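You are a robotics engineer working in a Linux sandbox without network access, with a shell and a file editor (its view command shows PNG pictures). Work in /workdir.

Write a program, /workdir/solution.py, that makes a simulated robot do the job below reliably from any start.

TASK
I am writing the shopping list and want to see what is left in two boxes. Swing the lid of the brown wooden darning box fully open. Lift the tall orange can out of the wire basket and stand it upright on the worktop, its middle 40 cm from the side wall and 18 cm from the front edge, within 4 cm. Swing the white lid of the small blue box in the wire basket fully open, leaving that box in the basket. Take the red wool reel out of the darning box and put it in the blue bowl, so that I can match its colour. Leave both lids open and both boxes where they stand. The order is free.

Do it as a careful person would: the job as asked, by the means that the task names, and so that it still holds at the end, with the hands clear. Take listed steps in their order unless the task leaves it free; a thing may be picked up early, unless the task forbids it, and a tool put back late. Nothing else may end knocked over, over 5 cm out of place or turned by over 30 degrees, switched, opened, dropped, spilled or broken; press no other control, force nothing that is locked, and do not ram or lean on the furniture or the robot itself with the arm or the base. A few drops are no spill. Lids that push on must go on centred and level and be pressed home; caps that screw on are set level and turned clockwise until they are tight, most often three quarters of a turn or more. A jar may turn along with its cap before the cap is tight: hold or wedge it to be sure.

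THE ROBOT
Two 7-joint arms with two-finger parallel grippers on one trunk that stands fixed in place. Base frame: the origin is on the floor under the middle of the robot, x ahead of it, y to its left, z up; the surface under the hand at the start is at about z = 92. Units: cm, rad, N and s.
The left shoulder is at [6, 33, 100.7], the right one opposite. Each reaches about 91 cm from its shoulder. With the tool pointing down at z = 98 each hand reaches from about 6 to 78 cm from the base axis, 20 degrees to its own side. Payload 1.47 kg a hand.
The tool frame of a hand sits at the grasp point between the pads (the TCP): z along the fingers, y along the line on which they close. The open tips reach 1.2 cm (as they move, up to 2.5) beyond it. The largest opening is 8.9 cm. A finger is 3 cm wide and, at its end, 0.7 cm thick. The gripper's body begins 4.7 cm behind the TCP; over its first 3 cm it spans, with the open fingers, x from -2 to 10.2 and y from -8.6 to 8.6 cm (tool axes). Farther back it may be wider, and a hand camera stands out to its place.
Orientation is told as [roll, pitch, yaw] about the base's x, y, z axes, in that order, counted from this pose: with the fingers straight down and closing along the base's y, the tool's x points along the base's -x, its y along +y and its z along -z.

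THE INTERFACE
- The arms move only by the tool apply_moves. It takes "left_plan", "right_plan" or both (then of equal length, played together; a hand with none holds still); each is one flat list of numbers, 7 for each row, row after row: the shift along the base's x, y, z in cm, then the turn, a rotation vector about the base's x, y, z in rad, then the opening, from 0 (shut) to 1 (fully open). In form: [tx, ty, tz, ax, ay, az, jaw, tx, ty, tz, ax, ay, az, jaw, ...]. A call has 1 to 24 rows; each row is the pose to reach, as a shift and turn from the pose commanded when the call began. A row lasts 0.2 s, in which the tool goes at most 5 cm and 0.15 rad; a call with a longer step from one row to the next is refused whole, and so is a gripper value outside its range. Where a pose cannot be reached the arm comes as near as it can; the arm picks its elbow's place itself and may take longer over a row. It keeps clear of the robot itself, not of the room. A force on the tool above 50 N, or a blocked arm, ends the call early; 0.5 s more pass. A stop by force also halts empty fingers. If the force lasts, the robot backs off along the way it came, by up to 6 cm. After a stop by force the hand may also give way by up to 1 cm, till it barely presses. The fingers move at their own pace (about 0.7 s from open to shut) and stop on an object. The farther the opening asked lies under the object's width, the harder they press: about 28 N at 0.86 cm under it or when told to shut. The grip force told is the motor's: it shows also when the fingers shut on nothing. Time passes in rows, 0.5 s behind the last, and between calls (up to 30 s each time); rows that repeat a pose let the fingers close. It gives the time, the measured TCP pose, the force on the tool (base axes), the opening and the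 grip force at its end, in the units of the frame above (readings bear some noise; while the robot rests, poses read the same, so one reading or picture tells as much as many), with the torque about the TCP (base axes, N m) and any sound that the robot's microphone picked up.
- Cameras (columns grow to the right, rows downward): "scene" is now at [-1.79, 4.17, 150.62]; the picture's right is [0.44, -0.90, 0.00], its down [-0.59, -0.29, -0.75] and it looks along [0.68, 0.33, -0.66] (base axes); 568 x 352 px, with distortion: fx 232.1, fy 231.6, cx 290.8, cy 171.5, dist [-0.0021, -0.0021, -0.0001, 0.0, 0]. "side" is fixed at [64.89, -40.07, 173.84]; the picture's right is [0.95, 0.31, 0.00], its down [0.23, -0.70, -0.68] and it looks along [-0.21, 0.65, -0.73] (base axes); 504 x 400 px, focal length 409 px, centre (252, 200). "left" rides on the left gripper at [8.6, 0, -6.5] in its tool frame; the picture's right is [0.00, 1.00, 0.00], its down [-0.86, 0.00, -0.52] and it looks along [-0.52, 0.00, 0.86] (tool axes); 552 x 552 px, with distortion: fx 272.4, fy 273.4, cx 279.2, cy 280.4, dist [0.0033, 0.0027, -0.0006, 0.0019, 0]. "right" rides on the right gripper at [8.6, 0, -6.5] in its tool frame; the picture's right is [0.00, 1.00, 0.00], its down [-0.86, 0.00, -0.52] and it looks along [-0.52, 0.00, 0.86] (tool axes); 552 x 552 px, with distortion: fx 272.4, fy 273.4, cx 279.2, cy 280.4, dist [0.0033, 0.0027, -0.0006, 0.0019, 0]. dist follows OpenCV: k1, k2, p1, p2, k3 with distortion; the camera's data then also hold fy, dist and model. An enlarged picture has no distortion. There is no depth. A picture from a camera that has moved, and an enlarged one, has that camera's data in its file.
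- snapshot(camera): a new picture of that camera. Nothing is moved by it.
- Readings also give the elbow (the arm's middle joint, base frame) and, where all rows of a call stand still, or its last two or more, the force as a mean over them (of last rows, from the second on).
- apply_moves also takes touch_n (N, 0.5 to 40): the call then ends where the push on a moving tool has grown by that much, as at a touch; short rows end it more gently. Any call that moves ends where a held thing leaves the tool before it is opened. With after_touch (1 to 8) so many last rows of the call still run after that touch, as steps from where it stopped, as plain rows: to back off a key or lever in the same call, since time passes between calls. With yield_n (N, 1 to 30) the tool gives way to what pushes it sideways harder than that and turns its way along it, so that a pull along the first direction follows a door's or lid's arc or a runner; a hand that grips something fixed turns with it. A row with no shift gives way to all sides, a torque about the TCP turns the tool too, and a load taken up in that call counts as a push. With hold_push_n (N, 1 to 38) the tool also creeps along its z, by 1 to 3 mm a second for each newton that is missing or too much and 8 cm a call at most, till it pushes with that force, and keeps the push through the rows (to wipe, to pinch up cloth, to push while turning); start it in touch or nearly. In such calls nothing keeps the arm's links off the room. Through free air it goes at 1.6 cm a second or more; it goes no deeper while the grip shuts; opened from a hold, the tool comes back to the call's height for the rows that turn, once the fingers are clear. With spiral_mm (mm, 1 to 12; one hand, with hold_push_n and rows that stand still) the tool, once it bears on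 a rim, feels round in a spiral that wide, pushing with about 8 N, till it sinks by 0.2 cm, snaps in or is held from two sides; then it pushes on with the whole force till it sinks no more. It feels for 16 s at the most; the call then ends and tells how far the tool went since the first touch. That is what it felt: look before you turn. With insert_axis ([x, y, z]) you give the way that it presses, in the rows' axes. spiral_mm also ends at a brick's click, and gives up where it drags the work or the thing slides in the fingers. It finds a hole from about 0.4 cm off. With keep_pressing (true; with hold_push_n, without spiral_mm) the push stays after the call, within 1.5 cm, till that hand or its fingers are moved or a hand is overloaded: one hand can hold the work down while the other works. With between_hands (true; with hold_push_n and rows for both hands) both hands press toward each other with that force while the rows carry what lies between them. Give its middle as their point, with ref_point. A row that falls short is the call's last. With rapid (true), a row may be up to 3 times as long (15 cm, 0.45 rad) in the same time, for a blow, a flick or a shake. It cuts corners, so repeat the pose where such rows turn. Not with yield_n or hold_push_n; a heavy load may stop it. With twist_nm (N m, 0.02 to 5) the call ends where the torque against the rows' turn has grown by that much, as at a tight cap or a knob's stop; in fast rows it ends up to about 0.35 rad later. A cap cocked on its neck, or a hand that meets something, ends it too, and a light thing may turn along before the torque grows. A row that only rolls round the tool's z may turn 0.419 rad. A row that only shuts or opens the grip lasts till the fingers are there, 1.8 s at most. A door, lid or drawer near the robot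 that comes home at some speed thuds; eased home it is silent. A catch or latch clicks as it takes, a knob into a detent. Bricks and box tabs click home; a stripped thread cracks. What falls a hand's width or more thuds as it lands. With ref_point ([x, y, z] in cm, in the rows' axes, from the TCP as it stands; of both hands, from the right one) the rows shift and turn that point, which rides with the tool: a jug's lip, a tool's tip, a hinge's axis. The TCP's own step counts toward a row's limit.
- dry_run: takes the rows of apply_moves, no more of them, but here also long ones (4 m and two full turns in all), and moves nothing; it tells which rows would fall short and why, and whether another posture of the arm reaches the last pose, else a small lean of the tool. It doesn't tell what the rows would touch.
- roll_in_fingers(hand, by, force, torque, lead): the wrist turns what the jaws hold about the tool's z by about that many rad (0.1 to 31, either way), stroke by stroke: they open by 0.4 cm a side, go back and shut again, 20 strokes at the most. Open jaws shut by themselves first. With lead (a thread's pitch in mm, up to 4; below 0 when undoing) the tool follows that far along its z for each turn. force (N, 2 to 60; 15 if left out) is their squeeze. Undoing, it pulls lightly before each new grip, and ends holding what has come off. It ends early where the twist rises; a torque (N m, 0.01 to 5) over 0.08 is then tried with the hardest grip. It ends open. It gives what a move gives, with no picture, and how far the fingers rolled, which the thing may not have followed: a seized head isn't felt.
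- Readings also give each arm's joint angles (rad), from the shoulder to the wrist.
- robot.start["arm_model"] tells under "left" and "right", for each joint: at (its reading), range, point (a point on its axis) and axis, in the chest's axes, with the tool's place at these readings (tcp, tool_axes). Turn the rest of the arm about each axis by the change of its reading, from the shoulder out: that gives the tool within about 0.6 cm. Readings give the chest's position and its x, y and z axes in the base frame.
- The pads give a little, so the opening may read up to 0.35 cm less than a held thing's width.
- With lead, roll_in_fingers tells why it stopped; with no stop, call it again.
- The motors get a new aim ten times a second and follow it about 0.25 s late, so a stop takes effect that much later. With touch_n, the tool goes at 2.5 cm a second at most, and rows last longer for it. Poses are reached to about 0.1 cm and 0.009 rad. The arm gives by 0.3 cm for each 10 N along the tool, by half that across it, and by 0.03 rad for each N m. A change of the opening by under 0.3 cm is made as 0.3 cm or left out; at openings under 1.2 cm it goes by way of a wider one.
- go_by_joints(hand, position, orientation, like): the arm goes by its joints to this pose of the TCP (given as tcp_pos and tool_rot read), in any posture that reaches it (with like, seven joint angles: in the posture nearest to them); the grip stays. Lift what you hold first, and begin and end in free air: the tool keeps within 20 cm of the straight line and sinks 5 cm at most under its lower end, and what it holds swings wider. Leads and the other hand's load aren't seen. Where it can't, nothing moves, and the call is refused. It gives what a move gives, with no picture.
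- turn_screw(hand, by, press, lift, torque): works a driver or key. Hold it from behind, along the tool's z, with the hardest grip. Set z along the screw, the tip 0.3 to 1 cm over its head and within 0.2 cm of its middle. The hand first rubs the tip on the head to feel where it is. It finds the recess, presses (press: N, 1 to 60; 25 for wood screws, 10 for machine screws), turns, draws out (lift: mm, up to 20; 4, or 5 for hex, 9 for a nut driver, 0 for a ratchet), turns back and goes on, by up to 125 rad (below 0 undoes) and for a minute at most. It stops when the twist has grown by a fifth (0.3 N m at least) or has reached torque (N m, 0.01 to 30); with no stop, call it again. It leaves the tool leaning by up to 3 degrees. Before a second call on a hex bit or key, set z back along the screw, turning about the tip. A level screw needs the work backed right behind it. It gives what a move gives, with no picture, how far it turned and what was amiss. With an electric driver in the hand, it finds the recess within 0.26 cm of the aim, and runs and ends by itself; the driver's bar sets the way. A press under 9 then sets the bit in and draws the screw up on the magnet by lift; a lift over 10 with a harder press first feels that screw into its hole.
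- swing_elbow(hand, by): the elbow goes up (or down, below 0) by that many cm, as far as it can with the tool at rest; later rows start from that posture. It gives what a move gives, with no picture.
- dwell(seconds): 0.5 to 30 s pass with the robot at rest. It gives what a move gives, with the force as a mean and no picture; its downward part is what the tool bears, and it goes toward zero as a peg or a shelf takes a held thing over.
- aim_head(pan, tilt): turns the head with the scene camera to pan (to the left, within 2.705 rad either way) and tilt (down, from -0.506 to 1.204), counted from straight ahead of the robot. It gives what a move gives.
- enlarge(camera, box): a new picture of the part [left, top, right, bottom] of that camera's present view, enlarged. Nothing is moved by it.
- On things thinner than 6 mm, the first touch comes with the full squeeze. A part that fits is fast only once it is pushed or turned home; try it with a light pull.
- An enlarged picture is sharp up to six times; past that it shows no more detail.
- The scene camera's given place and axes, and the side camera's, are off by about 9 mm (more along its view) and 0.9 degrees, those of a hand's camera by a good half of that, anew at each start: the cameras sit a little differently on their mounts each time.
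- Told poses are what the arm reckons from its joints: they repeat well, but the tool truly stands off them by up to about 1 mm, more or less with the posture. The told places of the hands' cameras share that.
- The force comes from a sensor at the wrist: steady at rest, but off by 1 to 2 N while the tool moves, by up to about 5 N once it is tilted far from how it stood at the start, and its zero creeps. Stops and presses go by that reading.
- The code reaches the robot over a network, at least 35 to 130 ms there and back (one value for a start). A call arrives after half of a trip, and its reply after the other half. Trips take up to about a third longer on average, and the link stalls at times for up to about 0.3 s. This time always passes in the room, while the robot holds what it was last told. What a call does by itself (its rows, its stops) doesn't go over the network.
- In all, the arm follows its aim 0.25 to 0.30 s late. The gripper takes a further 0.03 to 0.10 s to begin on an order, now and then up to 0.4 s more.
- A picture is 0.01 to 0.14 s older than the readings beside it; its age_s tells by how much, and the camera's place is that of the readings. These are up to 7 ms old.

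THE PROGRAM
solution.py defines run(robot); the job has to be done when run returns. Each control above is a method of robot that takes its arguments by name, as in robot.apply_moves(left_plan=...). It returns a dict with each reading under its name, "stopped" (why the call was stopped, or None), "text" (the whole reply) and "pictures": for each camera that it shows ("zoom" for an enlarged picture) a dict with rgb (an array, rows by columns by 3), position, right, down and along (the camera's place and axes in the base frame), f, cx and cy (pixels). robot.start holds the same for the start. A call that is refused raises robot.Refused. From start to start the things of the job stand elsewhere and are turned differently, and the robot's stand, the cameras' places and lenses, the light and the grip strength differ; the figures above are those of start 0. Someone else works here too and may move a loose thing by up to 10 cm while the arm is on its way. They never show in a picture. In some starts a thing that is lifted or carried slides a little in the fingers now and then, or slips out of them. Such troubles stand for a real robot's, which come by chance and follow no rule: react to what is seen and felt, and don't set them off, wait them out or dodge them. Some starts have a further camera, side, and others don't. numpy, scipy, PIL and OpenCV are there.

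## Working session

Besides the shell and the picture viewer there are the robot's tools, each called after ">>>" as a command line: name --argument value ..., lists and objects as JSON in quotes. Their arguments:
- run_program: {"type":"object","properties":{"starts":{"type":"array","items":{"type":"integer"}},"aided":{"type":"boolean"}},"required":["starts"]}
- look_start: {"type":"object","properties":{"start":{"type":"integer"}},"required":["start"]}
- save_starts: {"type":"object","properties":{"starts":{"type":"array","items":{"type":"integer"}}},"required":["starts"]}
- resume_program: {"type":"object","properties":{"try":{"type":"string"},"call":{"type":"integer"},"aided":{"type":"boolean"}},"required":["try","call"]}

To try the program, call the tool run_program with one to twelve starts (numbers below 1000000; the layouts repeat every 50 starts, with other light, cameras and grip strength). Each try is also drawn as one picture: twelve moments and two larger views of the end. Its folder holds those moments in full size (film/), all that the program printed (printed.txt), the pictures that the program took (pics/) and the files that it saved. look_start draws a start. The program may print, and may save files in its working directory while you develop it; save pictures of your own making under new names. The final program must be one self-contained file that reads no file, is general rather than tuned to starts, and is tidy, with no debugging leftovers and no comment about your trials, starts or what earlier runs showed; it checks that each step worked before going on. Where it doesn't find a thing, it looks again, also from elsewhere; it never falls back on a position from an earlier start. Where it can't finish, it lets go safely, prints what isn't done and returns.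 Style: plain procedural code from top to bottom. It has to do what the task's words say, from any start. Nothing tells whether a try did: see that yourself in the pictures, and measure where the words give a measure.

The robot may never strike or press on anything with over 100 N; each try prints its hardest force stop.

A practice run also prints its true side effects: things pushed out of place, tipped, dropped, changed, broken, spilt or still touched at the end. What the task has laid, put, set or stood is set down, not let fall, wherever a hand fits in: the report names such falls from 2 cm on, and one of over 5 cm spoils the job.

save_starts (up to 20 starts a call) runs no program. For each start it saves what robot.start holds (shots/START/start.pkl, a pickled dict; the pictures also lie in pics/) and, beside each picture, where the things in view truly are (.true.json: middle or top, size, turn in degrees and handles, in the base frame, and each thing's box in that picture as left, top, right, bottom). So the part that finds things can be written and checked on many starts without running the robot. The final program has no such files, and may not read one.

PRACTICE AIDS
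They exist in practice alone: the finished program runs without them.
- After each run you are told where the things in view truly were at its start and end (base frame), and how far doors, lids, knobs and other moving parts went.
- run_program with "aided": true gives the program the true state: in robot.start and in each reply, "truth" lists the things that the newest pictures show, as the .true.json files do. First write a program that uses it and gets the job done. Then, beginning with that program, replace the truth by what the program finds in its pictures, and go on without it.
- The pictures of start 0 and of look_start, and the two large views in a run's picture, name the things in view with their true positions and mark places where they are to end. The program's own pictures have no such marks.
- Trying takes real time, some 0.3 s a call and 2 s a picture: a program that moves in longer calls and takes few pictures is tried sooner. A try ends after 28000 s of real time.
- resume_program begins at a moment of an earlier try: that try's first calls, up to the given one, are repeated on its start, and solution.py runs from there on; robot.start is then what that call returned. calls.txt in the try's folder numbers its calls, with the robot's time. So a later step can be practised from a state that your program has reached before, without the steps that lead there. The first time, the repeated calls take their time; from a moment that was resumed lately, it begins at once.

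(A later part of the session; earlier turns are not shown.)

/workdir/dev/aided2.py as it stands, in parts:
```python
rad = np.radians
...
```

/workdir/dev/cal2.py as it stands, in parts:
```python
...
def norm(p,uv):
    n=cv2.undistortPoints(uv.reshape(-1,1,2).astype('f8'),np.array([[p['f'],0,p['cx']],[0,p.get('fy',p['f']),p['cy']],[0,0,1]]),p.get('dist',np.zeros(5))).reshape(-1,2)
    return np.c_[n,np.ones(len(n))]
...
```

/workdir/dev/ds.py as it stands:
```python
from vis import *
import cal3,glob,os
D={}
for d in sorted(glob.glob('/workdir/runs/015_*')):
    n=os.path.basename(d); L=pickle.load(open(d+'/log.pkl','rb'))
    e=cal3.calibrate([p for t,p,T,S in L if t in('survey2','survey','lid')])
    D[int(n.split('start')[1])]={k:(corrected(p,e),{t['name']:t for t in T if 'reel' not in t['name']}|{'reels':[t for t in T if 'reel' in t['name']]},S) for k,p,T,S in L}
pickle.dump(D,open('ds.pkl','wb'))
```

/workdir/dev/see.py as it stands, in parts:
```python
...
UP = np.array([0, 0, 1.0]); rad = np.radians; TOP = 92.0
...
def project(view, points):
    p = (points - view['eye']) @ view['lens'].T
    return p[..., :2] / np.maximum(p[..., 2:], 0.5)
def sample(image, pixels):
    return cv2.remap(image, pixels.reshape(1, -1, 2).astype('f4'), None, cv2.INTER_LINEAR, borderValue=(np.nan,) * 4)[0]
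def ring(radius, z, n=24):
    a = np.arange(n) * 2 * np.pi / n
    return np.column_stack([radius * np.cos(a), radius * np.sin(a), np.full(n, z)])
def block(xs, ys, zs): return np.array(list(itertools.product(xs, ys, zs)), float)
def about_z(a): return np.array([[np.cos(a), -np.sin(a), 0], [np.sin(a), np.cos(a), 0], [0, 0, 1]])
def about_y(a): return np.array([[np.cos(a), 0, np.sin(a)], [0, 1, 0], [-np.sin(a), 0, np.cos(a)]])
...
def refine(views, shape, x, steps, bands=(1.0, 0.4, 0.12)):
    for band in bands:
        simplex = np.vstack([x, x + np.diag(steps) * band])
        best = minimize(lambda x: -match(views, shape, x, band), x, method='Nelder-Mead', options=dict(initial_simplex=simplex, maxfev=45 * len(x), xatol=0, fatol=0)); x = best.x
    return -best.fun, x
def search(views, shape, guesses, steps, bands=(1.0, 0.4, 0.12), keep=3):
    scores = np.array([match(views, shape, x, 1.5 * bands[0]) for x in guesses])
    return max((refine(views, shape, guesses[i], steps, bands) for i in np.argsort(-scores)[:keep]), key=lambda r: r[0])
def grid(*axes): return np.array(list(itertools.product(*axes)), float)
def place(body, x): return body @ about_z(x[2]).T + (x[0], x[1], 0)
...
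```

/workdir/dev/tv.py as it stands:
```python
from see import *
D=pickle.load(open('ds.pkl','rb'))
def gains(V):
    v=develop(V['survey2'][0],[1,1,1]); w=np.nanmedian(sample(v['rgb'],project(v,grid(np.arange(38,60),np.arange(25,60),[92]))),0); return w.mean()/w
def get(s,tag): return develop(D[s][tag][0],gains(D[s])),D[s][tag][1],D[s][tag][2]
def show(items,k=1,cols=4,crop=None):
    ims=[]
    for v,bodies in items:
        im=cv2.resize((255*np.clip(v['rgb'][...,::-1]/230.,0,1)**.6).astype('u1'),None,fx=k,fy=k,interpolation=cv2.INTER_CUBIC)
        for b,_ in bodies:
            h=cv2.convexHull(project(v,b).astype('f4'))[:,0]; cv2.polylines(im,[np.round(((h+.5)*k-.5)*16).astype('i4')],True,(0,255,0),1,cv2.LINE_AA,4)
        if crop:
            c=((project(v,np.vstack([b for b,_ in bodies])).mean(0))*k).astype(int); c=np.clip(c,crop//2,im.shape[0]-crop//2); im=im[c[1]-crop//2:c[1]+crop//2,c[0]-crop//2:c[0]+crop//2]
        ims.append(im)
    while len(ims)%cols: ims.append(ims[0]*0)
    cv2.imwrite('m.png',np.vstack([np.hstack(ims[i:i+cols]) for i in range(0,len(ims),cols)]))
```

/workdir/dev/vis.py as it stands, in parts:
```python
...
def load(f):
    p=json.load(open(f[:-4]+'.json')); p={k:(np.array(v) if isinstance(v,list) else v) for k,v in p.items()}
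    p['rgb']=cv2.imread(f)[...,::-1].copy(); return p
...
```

```bash
cd /workdir/dev; cat > a8.py <<'E'
from tv import *
def sq(h,z,n):
    c=ring(1,0,32); k=(np.abs(c[:,0])**n+np.abs(c[:,1])**n)**(-1/n); return c*k[:,None]*h+(0,0,z)
A=[];C=[];Wl=[];it=[]
for s in list(D)[:8]:
    V=[get(s,t) for t in('survey2','survey','bowl','placed')]; c=np.array(V[1][1]['wool bowl']['centre'])
    sh=lambda x:[(place(np.vstack([sq(x[3],96,x[4]),sq(x[5],92.3,x[4])]),x),'pale_blue')]
    sc,x=refine([v[0] for v in V],sh,np.r_[c[:2],0,5.5,3.5,5],[1,1,.2,1,2,1],(.4,.2,.12)); A.append([sc,*(x[:2]-c[:2]),*x[2:]])
    if s==10: it+=[(V[2][0],sh(x))]
    V=[get(s,t) for t in('can','can2')]; c=np.array(V[1][1]['deodorant can']['centre'])
    sh=lambda x:[(np.vstack([ring(x[2],x[3]),ring(x[2],108.5)])+(x[0],x[1],0),'orange'),(np.vstack([ring(x[4],x[5]),ring(x[6],x[7]),ring(x[8],113.5)])+(x[0],x[1],0),'dark')]
    sh2=lambda x:sh([*c[:2],*x])
    sc,x=refine([v[0] for v in V],sh2,np.r_[2.25,92.6,1.5,112.8,1.4,114,1.7],[1]*7,(.4,.2,.12,.12)); C.append([sc,*x])
    if s==10: it+=[(V[1][0],sh2(x))]
    V=[get(s,t) for t in('survey2','cotton')]; t=V[1][1]['cotton bud box lid']; P=np.array(t['pivot']); R=about_z(-t['axis'][0])@about_y(rad(t['now']))
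    sh=lambda x:[(block((-x[0],-x[1]),(-x[2],x[2]),(x[3],))@R.T+P,'deep_blue'),(block((-x[4],x[5]),(-x[6],x[6]),(0,x[3]))@R.T+P,'light')]
    sc,x=refine([v[0] for v in V],sh,np.r_[6.8,2.4,3.5,1,9.4,.2,6.5],[1]*7,(.4,.2,.12,.12)); Wl.append([sc,*x,t['now'],t['axis'][0]])
    if s==10: it+=[(V[1][0],sh(x))]
for a in(A,C,Wl): print(np.round(a,2)); print(np.round(np.median(a,0),2))
show(it,2,3,660)
E
python a8.py
```

```text
Traceback (most recent call last):
  File "/workdir/dev/a8.py", line 6, in <module>
    V=[get(s,t) for t in('survey2','survey','bowl','placed')]; c=np.array(V[1][1]['wool bowl']['centre'])
                                                                          ~~~~~~~~~~~~~~~~~~~~^^^^^^^^^^
KeyError: 'centre'
```

View /workdir/dev/m.png

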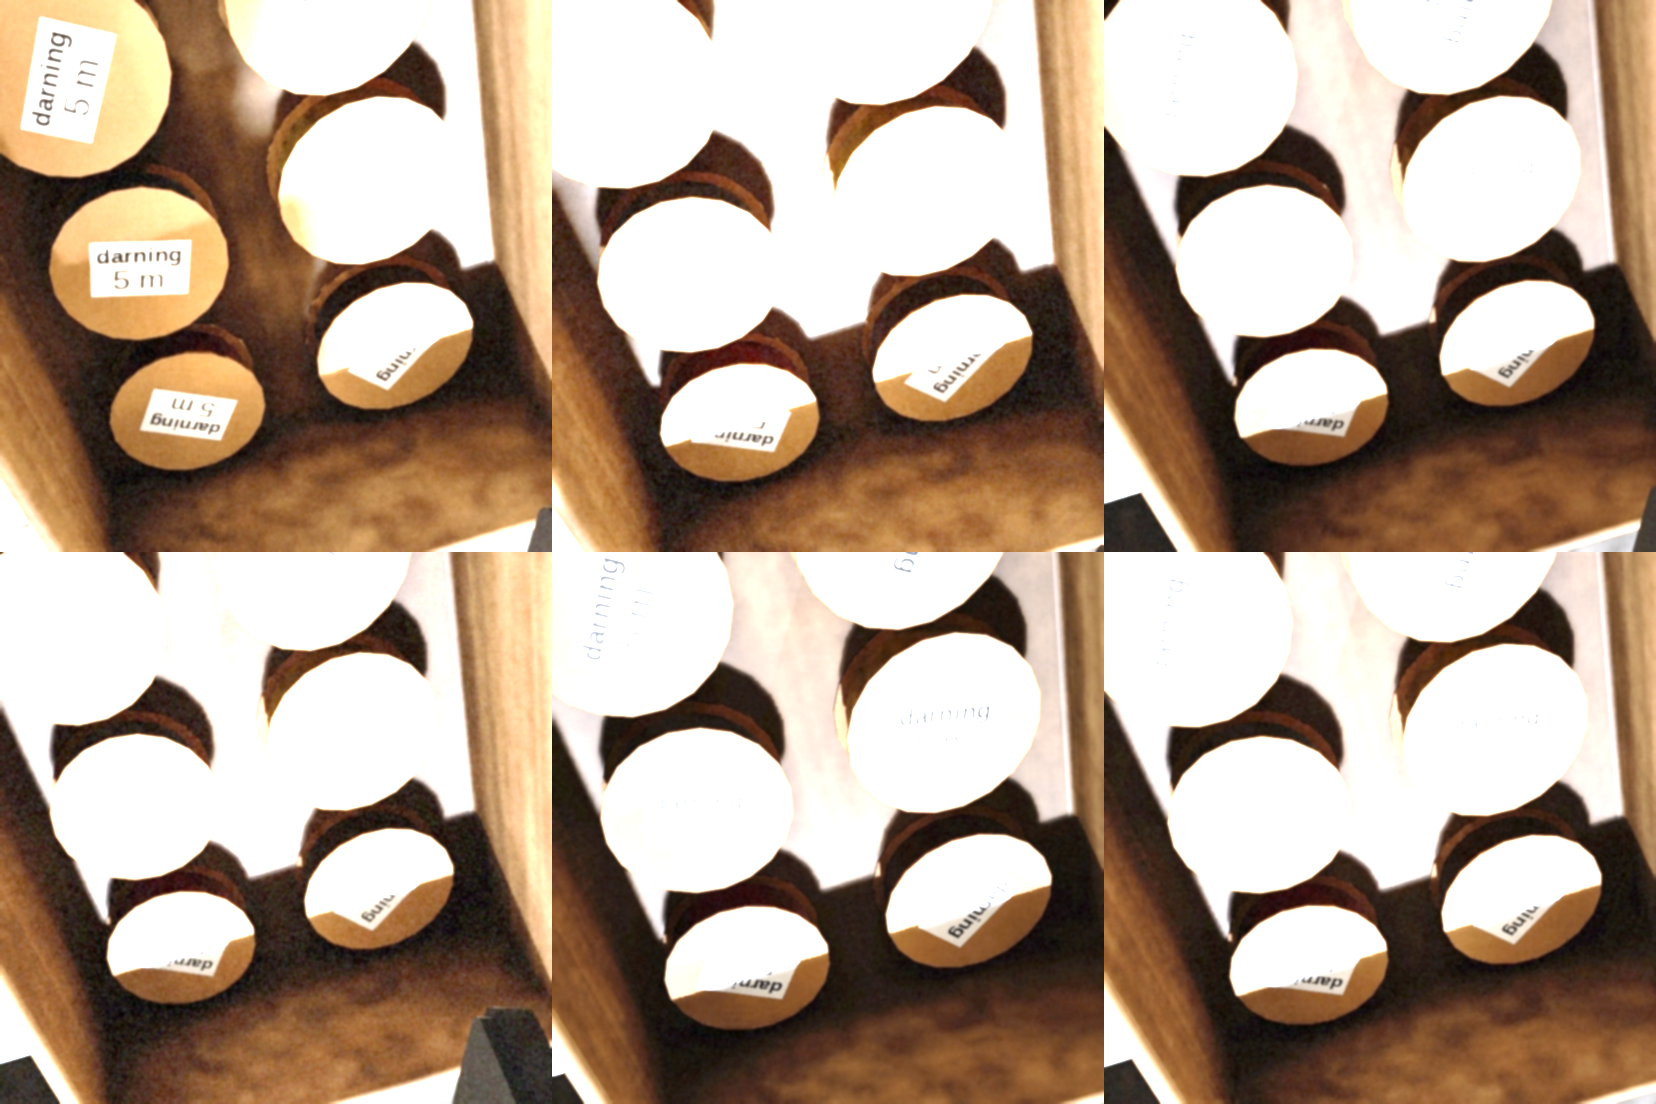

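```bash
cd /workdir/dev; sed -i "s/if 'reel' not in t\['name'\]}/if 'reel' not in t['name'] and ('top' not in t or 'work' in t['name'])}/" ds.py; python ds.py; python a8.py
```

```text
Traceback (most recent call last):
  File "/workdir/dev/a8.py", line 6, in <module>
    V=[get(s,t) for t in('survey2','survey','bowl','placed')]; c=np.array(V[1][1]['wool bowl']['centre'])
                                                                          ~~~~~~~^^^^^^^^^^^^^
KeyError: 'wool bowl'
```

```bash
cd /workdir/dev; python - <<'E'
import pickle
for s in (10,11,12):
    L=pickle.load(open(f'/workdir/runs/015_start{s}/log.pkl','rb'))
    for t,p,T,S in L:
        if t in('survey','bowl'): print(s,t,[x for x in T if 'bowl' in x['name']])
E
```

```text
10 survey [{'name': 'wool bowl', 'top': [71.0, 27.0, 92.5], 'size': [9.6, 9.6], 'yaw': -90.0}]
10 bowl [{'name': 'wool bowl', 'top': [71.0, 27.0, 92.5], 'size': [9.6, 9.6], 'yaw': -90.0}, {'name': 'wool bowl', 'centre': [71.0, 27.0, 94.0], 'size': [11.0, 11.0, 4.0], 'yaw': -90.0, 'tilt': 0, 'foot_top_z': [92.0, 96.0]}]
11 survey [{'name': 'wool bowl', 'top': [66.0, 30.3, 92.5], 'size': [9.6, 9.6], 'yaw': -90.0}]
11 bowl [{'name': 'wool bowl', 'top': [66.0, 30.3, 92.5], 'size': [9.6, 9.6], 'yaw': -90.0}, {'name': 'wool bowl', 'centre': [66.0, 30.3, 94.0], 'size': [11.0, 11.0, 4.0], 'yaw': -90.0, 'tilt': 0, 'foot_top_z': [92.0, 96.0]}]
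12 survey [{'name': 'wool bowl', 'top': [66.0, 23.2, 92.5], 'size': [9.6, 9.6], 'yaw': -90.0}, {'name': 'wool bowl', 'centre': [66.0, 23.2, 94.0], 'size': [11.0, 11.0, 4.0], 'yaw': -90.0, 'tilt': 0, 'foot_top_z': [92.0, 96.0]}]
12 bowl [{'name': 'wool bowl', 'top': [66.0, 23.2, 92.5], 'size': [9.6, 9.6], 'yaw': -90.0}, {'name': 'wool bowl', 'centre': [66.0, 23.2, 94.0], 'size': [11.0, 11.0, 4.0], 'yaw': -90.0, 'tilt': 0, 'foot_top_z': [92.0, 96.0]}]
```

```bash
cd /workdir/dev; sed -i "s/c=np.array(V\[1\]\[1\]\['wool bowl'\]/c=np.array(V[2][1]['wool bowl']/" a8.py; python a8.py
```

```text
[[ 0.55  0.04 -0.16  0.05  5.59  2.84  4.93]
 [ 0.55  0.17 -0.14  0.02  5.55  2.93  5.02]
 [ 0.61 -0.2   0.11  0.01  5.47  2.84  4.83]
 [ 0.62 -0.31  0.19 -0.01  5.39  2.82  5.15]
 [ 0.65 -0.    0.19  0.01  5.49  2.86  4.96]
 [ 0.62  0.04 -0.03 -0.01  5.48  2.88  4.93]
 [ 0.57 -0.05  0.04 -0.01  5.52  2.87  4.93]
 [ 0.59 -0.08  0.17 -0.02  5.47  2.83  4.99]]
[ 0.6  -0.03  0.08  0.    5.48  2.85  4.94]
[[  0.58   2.09  92.61   1.51 112.63   1.32 113.77   1.53]
 [  0.53   2.28  93.44   1.29 112.56   1.46 113.87   1.73]
 [  0.55   2.14  92.37   1.47 112.66   1.28 113.84   1.55]
 [  0.46   2.23  93.46   1.29 112.3    1.05 113.71   1.39]
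 [  0.54   2.06  93.05   1.44 112.86   1.41 114.01   1.55]
 [  0.48   2.27  92.93   1.29 112.47   1.43 113.74   1.42]
 [  0.64   2.13  92.73   1.43 112.71   1.3  113.89   1.58]
 [  0.6    2.1   92.73   1.44 112.75   1.31 113.95   1.58]]
[  0.55   2.13  92.83   1.43 112.65   1.31 113.85   1.55]
[[ 0.62  6.72  2.19  3.69  1.36  9.18  0.23  6.63 24.3  -0.02]
 [ 0.61  6.78  2.25  3.7   1.57  9.07  0.19  6.59 24.3  -0.02]
 [ 0.74  6.89  2.68  3.64  1.31  9.57 -0.22  6.6  24.3  -0.02]
 [ 0.44  7.17  2.84  3.61  1.8   9.66 -0.51  6.4   0.1   0.06]
 [ 0.81  7.01  2.6   3.7   1.58  9.38 -0.36  6.52 24.2  -0.02]
 [ 0.78  6.66  2.23  3.73  1.31  9.22  0.13  6.62 24.3  -0.02]
 [ 0.7   6.8   2.51  3.63  1.41  9.37 -0.05  6.6  24.3  -0.02]
 [ 0.77  6.86  2.53  3.66  1.45  9.37 -0.16  6.59 24.3  -0.02]]
[ 0.72  6.83  2.52  3.68  1.43  9.37 -0.1   6.6  24.3  -0.02]
```

```bash
cd /workdir/dev; cat > a9.py <<'E'
from tv import *
import warnings; warnings.simplefilter('ignore')
def plan_view(views,xs,ys,yaw):
    pts=grid(xs,ys,[TOP])@about_z(yaw).T
    return [np.vstack([sample(v['light'],project(v,r)) for r in pts.reshape(len(xs),-1,3)]) for v in views]
def peaks(p,a,sep):
    p=np.nan_to_num(p); i=p.argmax(); q=np.where(abs(a-a[i])>sep,p,-9); return '%.2f %.2f (%.1f %.2f)'%(a[i],p[i],a[q.argmax()],q.max())
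ims=[]
for s in D:
    V=[get(s,t) for t in('survey2','survey')]; c=np.array(V[0][1]['corner worktop']['top']); 
    xs=np.arange(12,62,.25); ys=np.arange(0,90,.25); O=np.array(plan_view([v[0] for v in V],xs,ys,0))
    st=np.nanmean(np.tanh((O[:,4:]-O[:,:-4])/.3),0)[:,ys<55]; f=np.nanmean(st,1); fx=xs[2:-2][np.nanargmax(f)]
    o=O[0][(xs>fx+3)&(xs<fx+27)]; k=6
    val=np.nanmedian(np.minimum(o[:,:-2*k],o[:,2*k:])-o[:,k:-k],0)
    print(s,c[0]-23,c[1]+50,'front',peaks(f,xs[2:-2],2),'wall',peaks(val,ys[k:-k],2))
    ims.append(np.clip((np.nan_to_num(O[0],nan=0)-3)*100,0,255).astype('u1')[::-1,::-1])
cv2.imwrite('m.png',np.vstack([np.hstack(ims[i:i+4]) for i in range(0,12,4)]))
E
python a9.py
```

```text
10 32.0 75.0 front 32.00 0.48 (27.2 0.38) wall 74.25 0.41 (18.0 0.05)Traceback (most recent call last):
  File "/workdir/dev/a9.py", line 10, in <module>
    V=[get(s,t) for t in('survey2','survey')]; c=np.array(V[0][1]['corner worktop']['top']);
                                                          ~~~~~~~^^^^^^^^^^^^^^^^^^
KeyError: 'corner worktop'
```

```bash
cd /workdir/dev; sed -i "s/c=np.array(V\[0\]\[1\]\['corner worktop'\]/c=np.array((V[0][1]|V[1][1])['corner worktop']/" a9.py; python a9.py
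```

```text
10 32.0 75.0 front 32.00 0.48 (27.2 0.38) wall 74.25 0.41 (18.0 0.05)Traceback (most recent call last):
  File "/workdir/dev/a9.py", line 10, in <module>
    V=[get(s,t) for t in('survey2','survey')]; c=np.array((V[0][1]|V[1][1])['corner worktop']['top']);
                                                          ~~~~~~~~~~~~~~~~~^^^^^^^^^^^^^^^^^^
KeyError: 'corner worktop'
```

```bash
cd /workdir/dev; sed -i "s/c=np.array((V\[0\]\[1\]|V\[1\]\[1\])\['corner worktop'\]\['top'\])/c=np.array([T['corner worktop']['top'] for _,T,_ in D[s].values() if 'corner worktop' in T][0])/" a9.py; python a9.py
```

```text
10 32.0 75.0 front 32.00 0.48 (27.2 0.38) wall 74.25 0.41 (18.0 0.05)
11 27.0 70.0 front 26.75 0.77 (46.2 0.22) wall 69.50 0.47 (19.2 0.03)
12 27.0 75.0 front 26.25 0.75 (61.2 0.32) wall 74.75 0.39 (11.8 0.00)
13 22.0 75.0 front 21.75 0.68 (56.0 0.43) wall 75.00 0.37 (18.5 0.10)
14 32.0 75.0 front 31.25 0.58 (26.8 0.39) wall 74.75 0.42 (18.2 0.05)
3 27.0 70.0 front 26.75 0.72 (61.2 0.20) wall 69.50 0.44 (11.8 0.04)
30 32.0 70.0 front 31.25 0.54 (26.8 0.38) wall 69.50 0.37 (9.5 0.02)
4 27.0 70.0 front 27.00 0.73 (61.2 0.28) wall 70.00 0.36 (12.2 0.03)
46 32.0 75.0 front 31.50 0.49 (26.8 0.39) wall 74.75 0.50 (19.0 0.01)
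5 27.0 75.0 front 27.00 0.76 (46.2 0.20) wall 74.75 0.43 (17.0 0.06)
7 32.0 75.0 front 31.25 0.55 (61.2 0.50) wall 74.25 0.39 (24.5 0.30)
9 32.0 70.0 front 31.50 0.52 (26.8 0.35) wall 69.50 0.50 (12.0 0.03)
```

```bash
cd /workdir/dev; cat > a10.py <<'E'
from tv import *
ims=[]
for s in (10,7,13,9):
    for t in('survey2','survey'):
        v=get(s,t)[0]; xs=np.arange(12,62,.2); ys=np.arange(-20,90,.2)
        o=np.array([sample(v['rgb'],project(v,r)) for r in grid(xs,ys,[TOP]).reshape(len(xs),-1,3)])
        ims.append((255*np.clip(np.nan_to_num(o)/220,0,1)**.6).astype('u1')[::-1,::-1,::-1])
cv2.imwrite('m.png',np.vstack([np.hstack(ims[i:i+2]) for i in range(0,8,2)]))
E
python a10.py
```

```text
(no output)
```

View /workdir/dev/m.png

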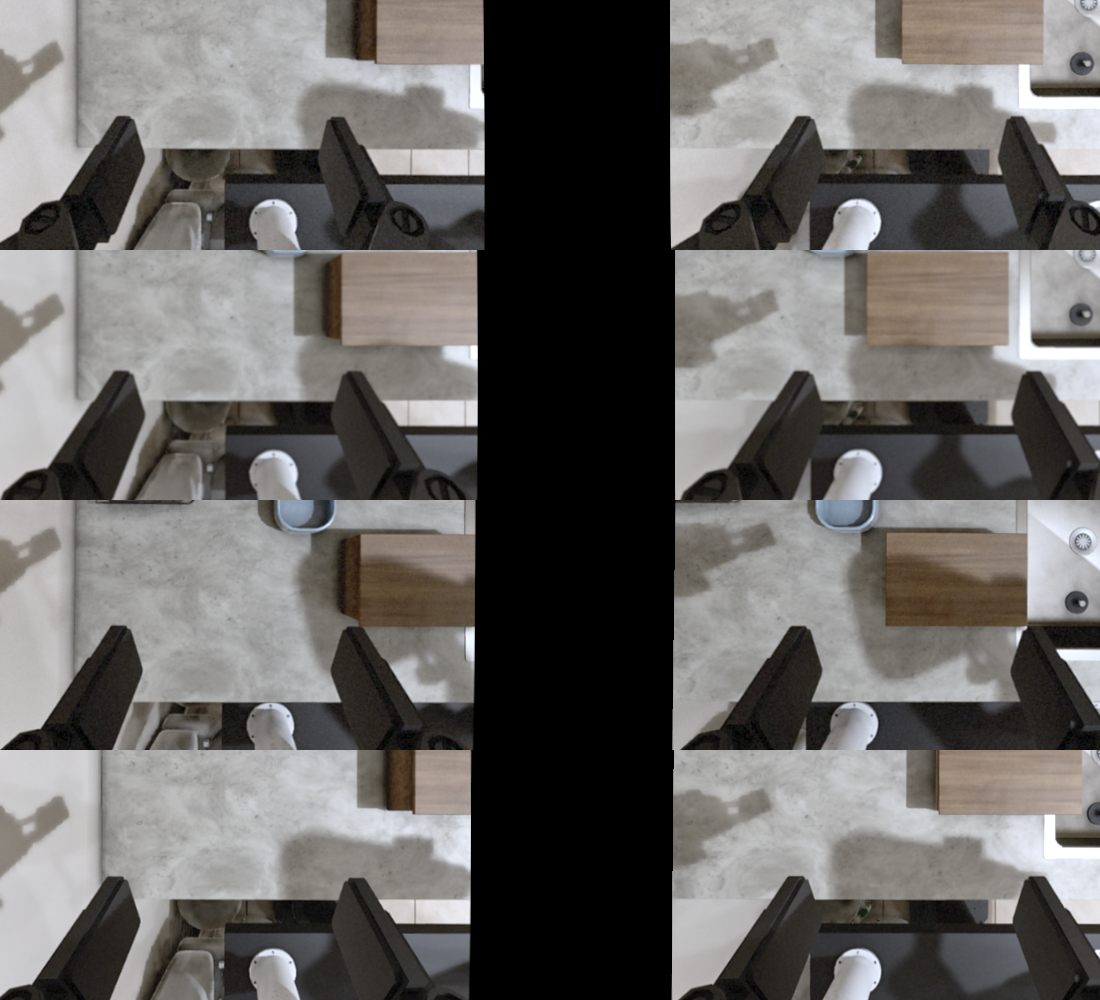

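```bash
cd /workdir/dev; cat >> see.py <<'E'
def squircle(half, z):
    c = ring(1, 0, 32)
    return c * half / (np.abs(c) ** 2.85).sum(1, keepdims=True) ** (1 / 2.85) + z * UP
BOWL = np.vstack([squircle(5.5, 96), squircle(4.95, 92.3)])
def bowl(x): return [(place(BOWL, x), 'pale_blue')]
CAN_BODY = np.vstack([ring(2.2, 0.4), ring(2.2, 16.1)]); BUTTON = np.vstack([ring(1.44, 20.3), ring(1.55, 21.1), ring(1.3, 21.5)])
def can(x): return [(CAN_BODY + (x[0], x[1], 92.4), 'orange'), (BUTTON + (x[0], x[1], 92.4), 'dark')]
LABEL = block((-6.85, -2.5), (-3.68, 3.68), (1.25,)); WLID = block((-9.4, 0.1), (-6.55, 6.55), (0, 1.2)); BBOX = block((-9.3, -0.1), (-6.5, 6.5), (92.6, 97.3))
def blue(x):
    lid = lambda b: place(b @ about_y(x[3]).T + 97.4 * UP, x)
    return [(lid(WLID), 'light'), (place(BBOX, x), 'deep_blue'), (lid(LABEL), 'deep_blue')]
E
cat > b1.py <<'E'
from tv import *
for s in D:
    t0=time.time(); V=[get(s,t) for t in('survey2','survey')]; v=[a[0] for a in V]; o=[]
    tb=np.array(D[s]['bowl'][1]['wool bowl']['centre'])[:2]; tc=np.array(D[s]['can'][1]['deodorant can']['centre'])[:2]
    G=lambda k:grid(np.arange(26,92,k),np.arange(-20,76,k),[0])
    sc,x=search(v,bowl,G(2.5),[1,1,.3]); o+=[sc,*(x[:2]-tb)]
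    for t in('bowl','bowl2','placed'): sc,y=search([get(s,t)[0]],bowl,x+grid(np.arange(-12,13,2.),np.arange(-12,13,2.),[0]),[1,1,.3]); o+=[sc,*(y[:2]-tb)]
    print(s,'bowl',np.round(o,2)); o=[]
    sc,x=search(v,can,G(2.)[:,:2],[1,1]); o+=[sc,*(x-tc)]
    for t in('can','can2'): sc,y=search([get(s,t)[0]],can,x+grid(np.arange(-12,13,1.5),np.arange(-12,13,1.5)),[1,1]); o+=[sc,*(y-tc)]
    w,T,S=get(s,'canplaced')
    if 'deodorant can' in T: tc=np.array(T['deodorant can']['centre'])[:2]; sc,y=search([w],can,tc+.7+grid(np.arange(-12,13,1.5),np.arange(-12,13,1.5)),[1,1]); o+=[sc,*(y-tc)]
    print('   can',np.round(o,2)); o=[]
    tp=np.array(V[0][1]['cotton bud box lid']['pivot'])[:2]
    sc,x=search(v,blue,grid(np.arange(40,92,2.),np.arange(20,76,2.),[0],[.4]),[1,1,.1,.2]); o+=[sc,*(x[:2]-tp),*np.degrees(x[2:])]
    for t in('cotton','cend'):
        w,T,S=get(s,t); tp=np.array(T['cotton bud box lid']['pivot'])[:2]
        sc,y=search([w],blue,grid(x[0]+np.arange(-4,5,2),x[1]+np.arange(-4,5,2),[x[2]],rad(np.arange(0,115,10))),[1,1,.1,.2]); o+=[sc,*(y[:2]-tp),np.degrees(y[2]),np.degrees(y[3])-T['cotton bud box lid']['now']]
    print('   lid',np.round(o,2),'%.1fs'%(time.time()-t0))
E
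python b1.py
```

```text
10 bowl [ 0.72  0.18 -0.22  0.46 -0.14  0.42  0.36  0.03  0.01  0.62  0.03  0.09]
   can [  0.15 -43.67 -20.51   0.   -55.67 -32.51   0.   -55.67 -32.51   0.22  -1.31  -1.57]
   lid [ 0.46  0.64 -0.13  1.32 23.33  0.62  0.09 -0.16  1.14  1.51  0.54  0.09 -0.15 -0.08 -0.39] 4.3s
11 bowl [ 0.75  0.37 -0.21  0.51  0.08  0.2   0.35  0.11 -0.    0.67  0.15  0.1 ]
   can [  0.16 -40.38 -25.09   0.   -52.38 -37.09   0.   -52.38 -37.09   0.71  -0.13  -0.38]
   lid [ 0.41  0.76  0.01  1.13 23.52  0.6   0.22 -0.13  1.01  0.69  0.51  0.16 -0.06 -0.63 -0.03] 4.0s
12 bowl [ 0.72 -0.3   0.1   0.41 -0.19  0.27  0.36 -0.01  0.08  0.64 -0.19  0.06]
   can [ 0.25 -0.02  0.15  0.62 -0.16  0.01  0.59 -0.1  -0.03  0.53 -0.36 -0.51]
   lid [ 0.43 -0.03  0.14  1.59 24.41  0.59 -0.21  0.02  1.15  2.23  0.53 -0.22  0.   -0.64  0.64] 4.1s
13 bowl [ 0.73 -0.46  0.16  0.27 -0.21 -0.12  0.32 -0.2  -0.15  0.6  -0.27  0.12]
   can [ 0.32 -0.45 -0.21  0.67 -0.17 -0.35  0.41 -0.31 -0.72  0.26 -7.19  4.54]
   lid [ 0.34 -0.2   0.04  1.71 24.83  0.15 23.16  6.09 -0.15 46.7   0.14 22.02  6.08 -0.62 55.6 ] 4.1s
14 bowl [ 0.75 -0.03  0.11  0.48 -0.01  0.28  0.41  0.07  0.26  0.68 -0.01  0.2 ]
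   can [  0.13 -46.78 -17.86   0.   -58.78 -29.86   0.   -58.78 -29.86   0.61  -0.23  -0.29]
   lid [ 0.42  0.33  0.27  1.47 23.56  0.58 -0.02  0.13  1.24  1.26  0.52 -0.04  0.18 -0.35  0.38] 4.1s
3 bowl [ 0.74  0.05 -0.18  0.48 -0.02  0.17  0.4   0.13  0.01  0.69  0.09  0.  ]
   can [  0.19 -38.85 -15.99   0.   -50.85 -27.99   0.   -50.85 -27.99   0.62  -0.19  -0.61]
   lid [ 0.6   0.26 -0.16  1.37 24.7   0.61  0.07 -0.08  1.2   1.57  0.54  0.04 -0.11 -0.54  0.47] 4.1s
30 bowl [ 0.68 -0.02 -0.15  0.47 -0.1   0.3   0.38  0.03  0.13  0.67 -0.03  0.13]
   can [  0.16 -43.99 -12.55   0.   -55.99 -24.55   0.   -55.99 -24.55   0.54  -0.18  -0.44]
   lid [ 0.5   0.3  -0.12  1.73 23.53  0.59 -0.05 -0.02  1.32  1.88  0.5  -0.09 -0.1   0.03  1.06] 4.2s
4 bowl [ 0.65 -0.19  0.22  0.44 -0.07  0.14  0.39  0.06  0.13  0.6  -0.06  0.14]
   can [  0.11 -20.09 -10.47   0.18 -16.09  -7.09   0.12  -6.31  -5.39   0.55  -0.16  -0.39]
   lid [ 0.48  0.19  0.19  1.22 24.37  0.58 -0.05  0.02  1.19  2.09  0.51 -0.12 -0.02 -0.92  0.81] 4.2s
46 bowl [ 0.73 -0.02 -0.15  0.44 -0.08  0.31  0.34  0.09  0.07  0.65 -0.04  0.09]
   can [  0.17 -44.04 -21.75   0.   -56.04 -33.75   0.   -56.04 -33.75   0.59  -0.19  -0.51]
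   lid [ 0.44  0.53 -0.07  0.45 23.2   0.6   0.04 -0.05  1.09  1.36  0.53  0.02  0.01 -0.2  -0.24] 4.1s
5 bowl [ 0.71  0.29 -0.29  0.5   0.13  0.07  0.35  0.18 -0.14  0.67  0.11 -0.05]
   can [  0.16 -39.68 -22.83   0.   -51.68 -34.83   0.   -51.68 -34.83   0.58  -0.21  -0.8 ]
   lid [ 0.44  0.79 -0.05  0.91 23.49  0.57  0.24 -0.1   1.01  1.26  0.52  0.23 -0.08 -1.    0.14] 4.1s
7 bowl [ 0.72 -0.11 -0.21  0.44 -0.21  0.22  0.36 -0.05 -0.06  0.68 -0.07 -0.05]
   can [  0.24 -38.86 -28.09   0.   -50.86 -40.09   0.   -50.86 -40.09   0.24   2.24   2.87]
   lid [ 0.32  0.12 -0.24  1.   23.54  0.62 -0.12 -0.23  1.25  1.57  0.5  -0.17 -0.18 -0.51 -0.29] 4.1s
9 bowl [ 0.73  0.1  -0.17  0.5   0.03  0.27  0.37  0.13  0.06  0.68  0.08  0.07]
   can [  0.12 -22.09 -10.99   0.18 -16.    -7.14   0.   -34.09 -22.99   0.59  -0.05  -0.42]
   lid [ 0.56  0.51 -0.11  1.24 23.56  0.61  0.06 -0.1   1.07  1.35  0.52  0.04 -0.06  0.06  0.35] 4.1s
```

```bash
cd /workdir/dev; cat > b2.py <<'E'
from tv import *
def aim(z, x):
    z = np.array(z, float); z /= np.linalg.norm(z)
    x = np.array(x, float); x = x - z * (x @ z); x /= np.linalg.norm(x)
    return np.column_stack([x, np.cross(z, x), z])
R0=np.diag([-1.,1,-1])
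def cans(x,z): return [(CAN_BODY + (x[0], x[1], z), 'orange'), (BUTTON + (x[0], x[1], z), 'dark')]
def findcan(v,G,z):
    sc,x=search(v,lambda x:cans(x,z)[:1],G,[1,1],(1,.4)); return sc,x
for s in D:
    t0=time.time(); v=[get(s,t)[0] for t in('survey2','survey')]; o=[]
    tc=np.array(D[s]['can'][1]['deodorant can']['centre'])[:2]
    sc,x=findcan(v[:1],grid(np.arange(26,92,2.),np.arange(-20,76,2.)),92.4); o+=[sc,*(x-tc)]
    for t in('can','can2','canplaced'):
        w,T,S=get(s,t); z=92.4 if t!='canplaced' else 92
        if 'deodorant can' not in T: continue
        tc=np.array(T['deodorant can']['centre'])[:2]
        sc,y=findcan([w],tc+.7+grid(np.arange(-12,13,1.5),np.arange(-12,13,1.5)),z); s2,y2=search([w],lambda x:cans(x,z),y+grid(np.arange(-1.5,1.6,.5),np.arange(-1.5,1.6,.5)),[1,1],(.4,.12)); o+=[sc,s2,*(y2-tc)]
    print(s,np.round(o,2)); o=[]
    for t in('canheld','canover'):
        w,T,S=get(s,t); p=np.array(S['left_tcp_pos']); R=Rot.from_euler('xyz',S['left_tool_rot']).as_matrix()@R0
        def held(x):
            Q=R@about_y(rad(90-20)+x[1]+0) ; Q=R@about_y(rad(110)+x[1]); return [((BUTTON-x[0]*UP)@Q.T+p+0.2*R[:,2],'dark')]
        sc,x=search([w],held,grid(np.arange(12.5,20,.5),rad(np.arange(-20,21,4))),[1,.15],(.3,.1))
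        if 'deodorant can' in T: c=T['deodorant can']; o+=[sc,x[0],np.degrees(x[1]),p[2]-c['foot_top_z'][0],c['tilt'],S['left_opening']]
    print('     held',np.round(o,2))
E
python b2.py
```

```text
10 [ 0.39  0.19 -0.07  0.61  0.67  0.06 -0.09  0.61  0.53 -0.11 -0.22  0.43  0.22 -1.16 -1.37]
     held [ 0.89 13.79  1.15 13.8   0.    4.44  0.27 14.24 15.2  17.24 15.    4.32]
11 [ 0.53  0.52 -0.11  0.63  0.7   0.21 -0.02  0.63  0.66  0.11 -0.07  0.69  0.76  0.1   0.02]
     held [ 0.64 13.76  1.41 13.85  0.    4.44  0.58 13.88  0.62 13.88  0.    4.44]
12 [ 0.47 -0.61  0.3   0.59  0.62 -0.16  0.01  0.6   0.59 -0.1  -0.03  0.61  0.64 -0.13 -0.01]
     held [ 0.87 13.64  0.86 13.78  1.    4.43  0.76 13.7   0.23 13.77  1.    4.43]
13 [ 0.55 -0.68 -0.05  0.63  0.67 -0.17 -0.35  0.6   0.41 -0.31 -0.72  0.23  0.12 -4.63 -2.66]
     held [  0.44  17.76 -10.89  16.95   0.     4.36   0.32  14.69  18.55  16.27  30.     4.32]
14 [ 0.32 -0.    0.28  0.65  0.72  0.14  0.3   0.62  0.52  0.11  0.24  0.62  0.7   0.06  0.2 ]
     held [ 0.89 13.57 -0.24 13.87  0.    4.43  0.73 13.7   0.36 13.87  0.    4.33]
3 [ 0.54  0.03  0.06  0.62  0.69  0.13 -0.15  0.61  0.48 -0.01 -0.21  0.67  0.73  0.06 -0.18]
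     held [ 0.67 13.77  0.9  13.88  0.    4.44  0.39 13.13  3.44 13.94  1.    4.41]
30 [ 0.33 -0.13  0.07  0.61  0.65  0.05  0.05  0.6   0.59  0.02  0.05  0.62  0.66  0.08  0.04]
     held [ 0.95 13.6   0.04 13.75  0.    4.45  0.75 14.01  1.56 14.06  1.    4.33]
4 [ 0.5  -0.09  0.25  0.63  0.67  0.12  0.08  0.59  0.5   0.15  0.07  0.64  0.67  0.08  0.07]
     held [ 0.87 13.62 -0.09 13.84  0.    4.43  0.62 13.68  0.54 13.8   0.    4.4 ]
46 [ 0.39  0.18 -0.01  0.62  0.67  0.03 -0.1   0.62  0.6   0.05 -0.11  0.61  0.68  0.08 -0.01]
     held [ 0.94 13.77 -0.05 13.83  0.    4.45  0.76 13.78  0.34 13.82  1.    4.45]
5 [ 0.52  0.73 -0.07  0.63  0.7   0.22 -0.15  0.58  0.58  0.15 -0.22  0.59  0.67  0.07 -0.26]
     held [ 0.65 13.72  0.89 13.78  1.    4.45  0.58 13.78  0.7  13.86  0.    4.45]
7 [ 0.57 -0.2  -0.23  0.63  0.68 -0.1  -0.27  0.61  0.48 -0.3  -0.41  0.63  0.5  -0.04 -0.19]
     held [ 0.83 13.96  1.44 13.95  0.    4.44  0.66 13.73  1.93 14.04  0.    4.44]
9 [ 0.33  0.13  0.    0.63  0.7   0.2  -0.01  0.62  0.6   0.14  0.    0.62  0.7   0.22  0.06]
     held [ 0.59 13.71  0.62 13.82  0.    4.45  0.49 13.78  0.22 13.82  1.    4.45]
```

```bash
cd /workdir/dev; cat > b3.py <<'E'
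from tv import *
R0=np.diag([-1.,1,-1]); it=[]
for s,t in((10,'canover'),(13,'canheld'),(13,'canover'),(3,'canover')):
    w,T,S=get(s,t); p=np.array(S['left_tcp_pos']); R=Rot.from_euler('xyz',S['left_tool_rot']).as_matrix()@R0
    def held(x):
        Q=R@about_y(rad(110)+x[1]); return [((b-x[0]*UP)@Q.T+p+0.2*R[:,2],l) for b,l in((BUTTON,'dark'),(CAN_BODY,'orange'))]
    sc,x=search([w],lambda x:held(x)[:1],grid(np.arange(12.5,20,.3),rad(np.arange(-30,31,2))),[1,.15],(.2,.1)); print(sc,x[0],np.degrees(x[1]),p,T['deodorant can'])
    it.append((w,held(x)))
show(it,1,4)
E
python b3.py
```

```text
0.34101471304893494 18.807477777358162 -40.41577415768283 [ 49.85  34.84 109.14] {'name': 'deodorant can', 'centre': [51.0, 36.7, 102.4], 'size': [4.5, 4.5, 20.3], 'yaw': -17.0, 'tilt': 15, 'foot_top_z': [91.9, 112.9]}
0.4367923438549042 17.761476648366095 -10.884238517868333 [ 74.54  53.37 113.05] {'name': 'deodorant can', 'centre': [74.5, 53.7, 106.2], 'size': [4.5, 4.5, 20.3], 'yaw': -33.0, 'tilt': 0, 'foot_top_z': [96.1, 116.4]}
0.3208431303501129 14.693946879714566 18.551841005214907 [ 39.72  35.07 108.57] {'name': 'deodorant can', 'centre': [41.1, 37.8, 102.4], 'size': [4.5, 4.5, 20.3], 'yaw': -19.0, 'tilt': 30, 'foot_top_z': [92.3, 112.6]}
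0.5515843629837036 13.959307076595817 0.7153437876428013 [ 44.92  29.83 108.84] {'name': 'deodorant can', 'centre': [45.0, 30.1, 105.1], 'size': [4.5, 4.5, 20.3], 'yaw': -23.0, 'tilt': 1, 'foot_top_z': [94.9, 115.2]}
```

View /workdir/dev/m.png

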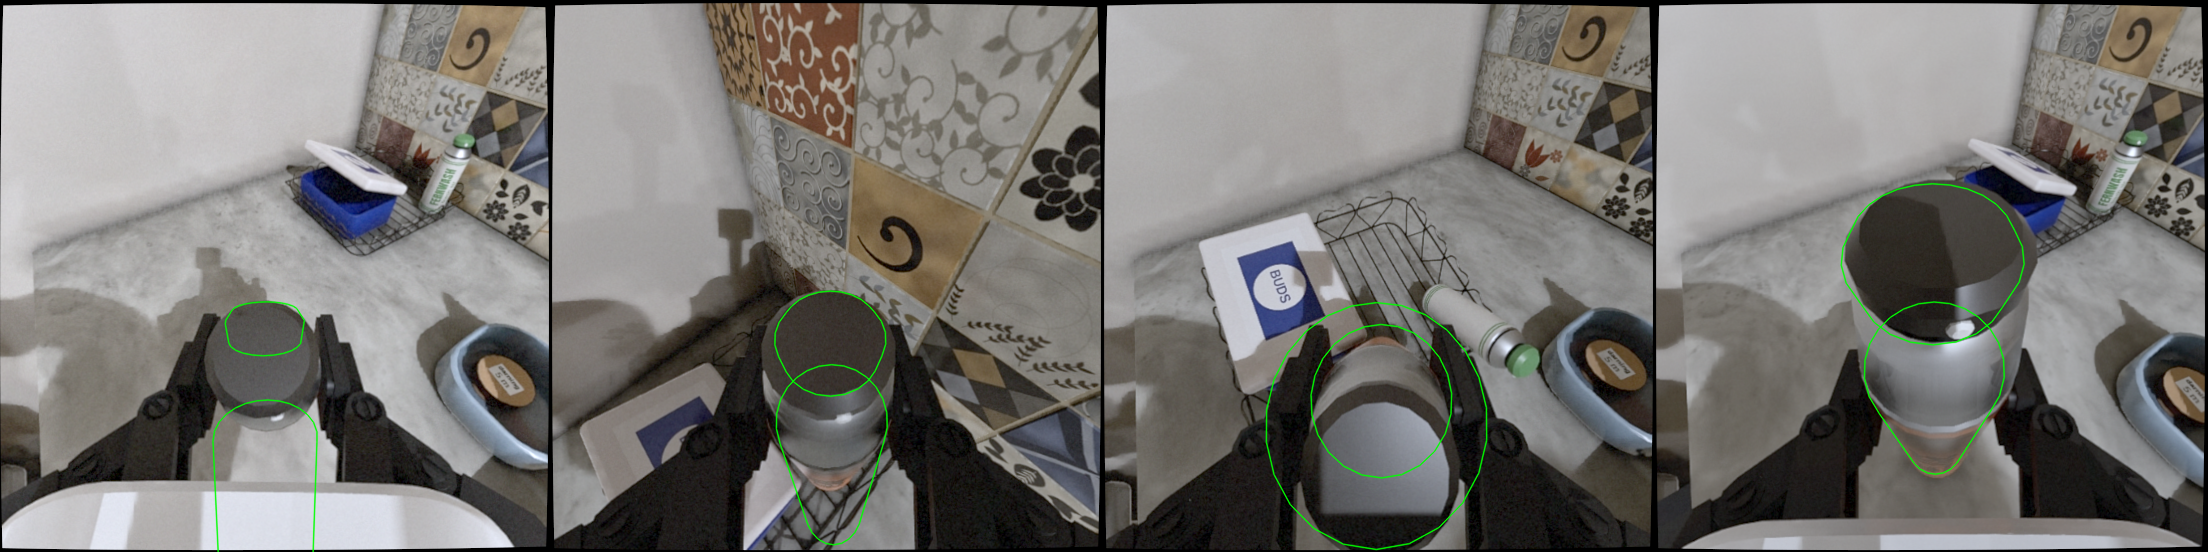

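```bash
cd /workdir/dev; cat > b4.py <<'E'
from tv import *
R0=np.diag([-1.,1,-1]); A=[]
print([t for n,t in D[4]['canheld'][1].items() if 'deod' in n])
for s in (11,14,30,4,46,9,7):
    V=[]
    for t in('can2','canheld','canover'):
        w,T,S=get(s,t); c=T['deodorant can']; w['eye']=w['eye']-np.r_[c['centre'][:2],c['foot_top_z'][0]]; V.append(w)
    sh=lambda x:[(np.vstack([ring(x[0],x[1]),ring(x[2],x[3]),ring(x[4],x[5])])+(x[6],x[7],0),'dark')]
    sc,x=refine(V,sh,np.array([1.6,20.3,1.8,21.,1.5,21.5,0,0]),[1]*8,(.2,.15,.1,.05,.05)); print(s,np.round([sc,*x],2)); A.append(x)
x=np.median(A,0); print(x); show([(w,sh(A[-1])) for w in V],2,3,600)
E
python b4.py
```

```text
[{'name': 'deodorant can', 'centre': [79.6, 44.3, 109.6], 'size': [4.5, 4.5, 20.3], 'yaw': -40.0, 'tilt': 0, 'foot_top_z': [99.4, 119.8]}, {'name': 'deodorant can button', 'centre': [79.7, 44.3, 120.4], 'handles': [[79.7, 44.3, 120.9]], 'moves': 'slides', 'axis': [0.0, 0.0, -1.0], 'now': -0.0, 'shut_open': [0.0, 0.3]}]
11 [ 0.7   1.59 20.36  1.63 21.09  1.24 21.52  0.12 -0.12]
14 [ 0.46  1.6  20.39  1.69 21.03  1.4  21.56  0.07  0.32]
30 [ 0.54  1.49 20.29  1.64 20.89  1.32 21.48  0.01  0.06]
4 [ 0.5   1.49 20.4   1.55 21.34  1.33 21.58  0.05 -0.13]
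46 [ 0.62  1.41 20.26  1.57 21.2   1.36 21.46  0.02 -0.11]
9 [ 0.65  1.5  20.35  1.61 21.2   1.3  21.54  0.1  -0.11]
7 [ 0.68  1.5  20.19  1.37 21.32  1.62 21.01  0.01 -0.12]
[ 1.5  20.35  1.61 21.2   1.33 21.52  0.05 -0.11]
```

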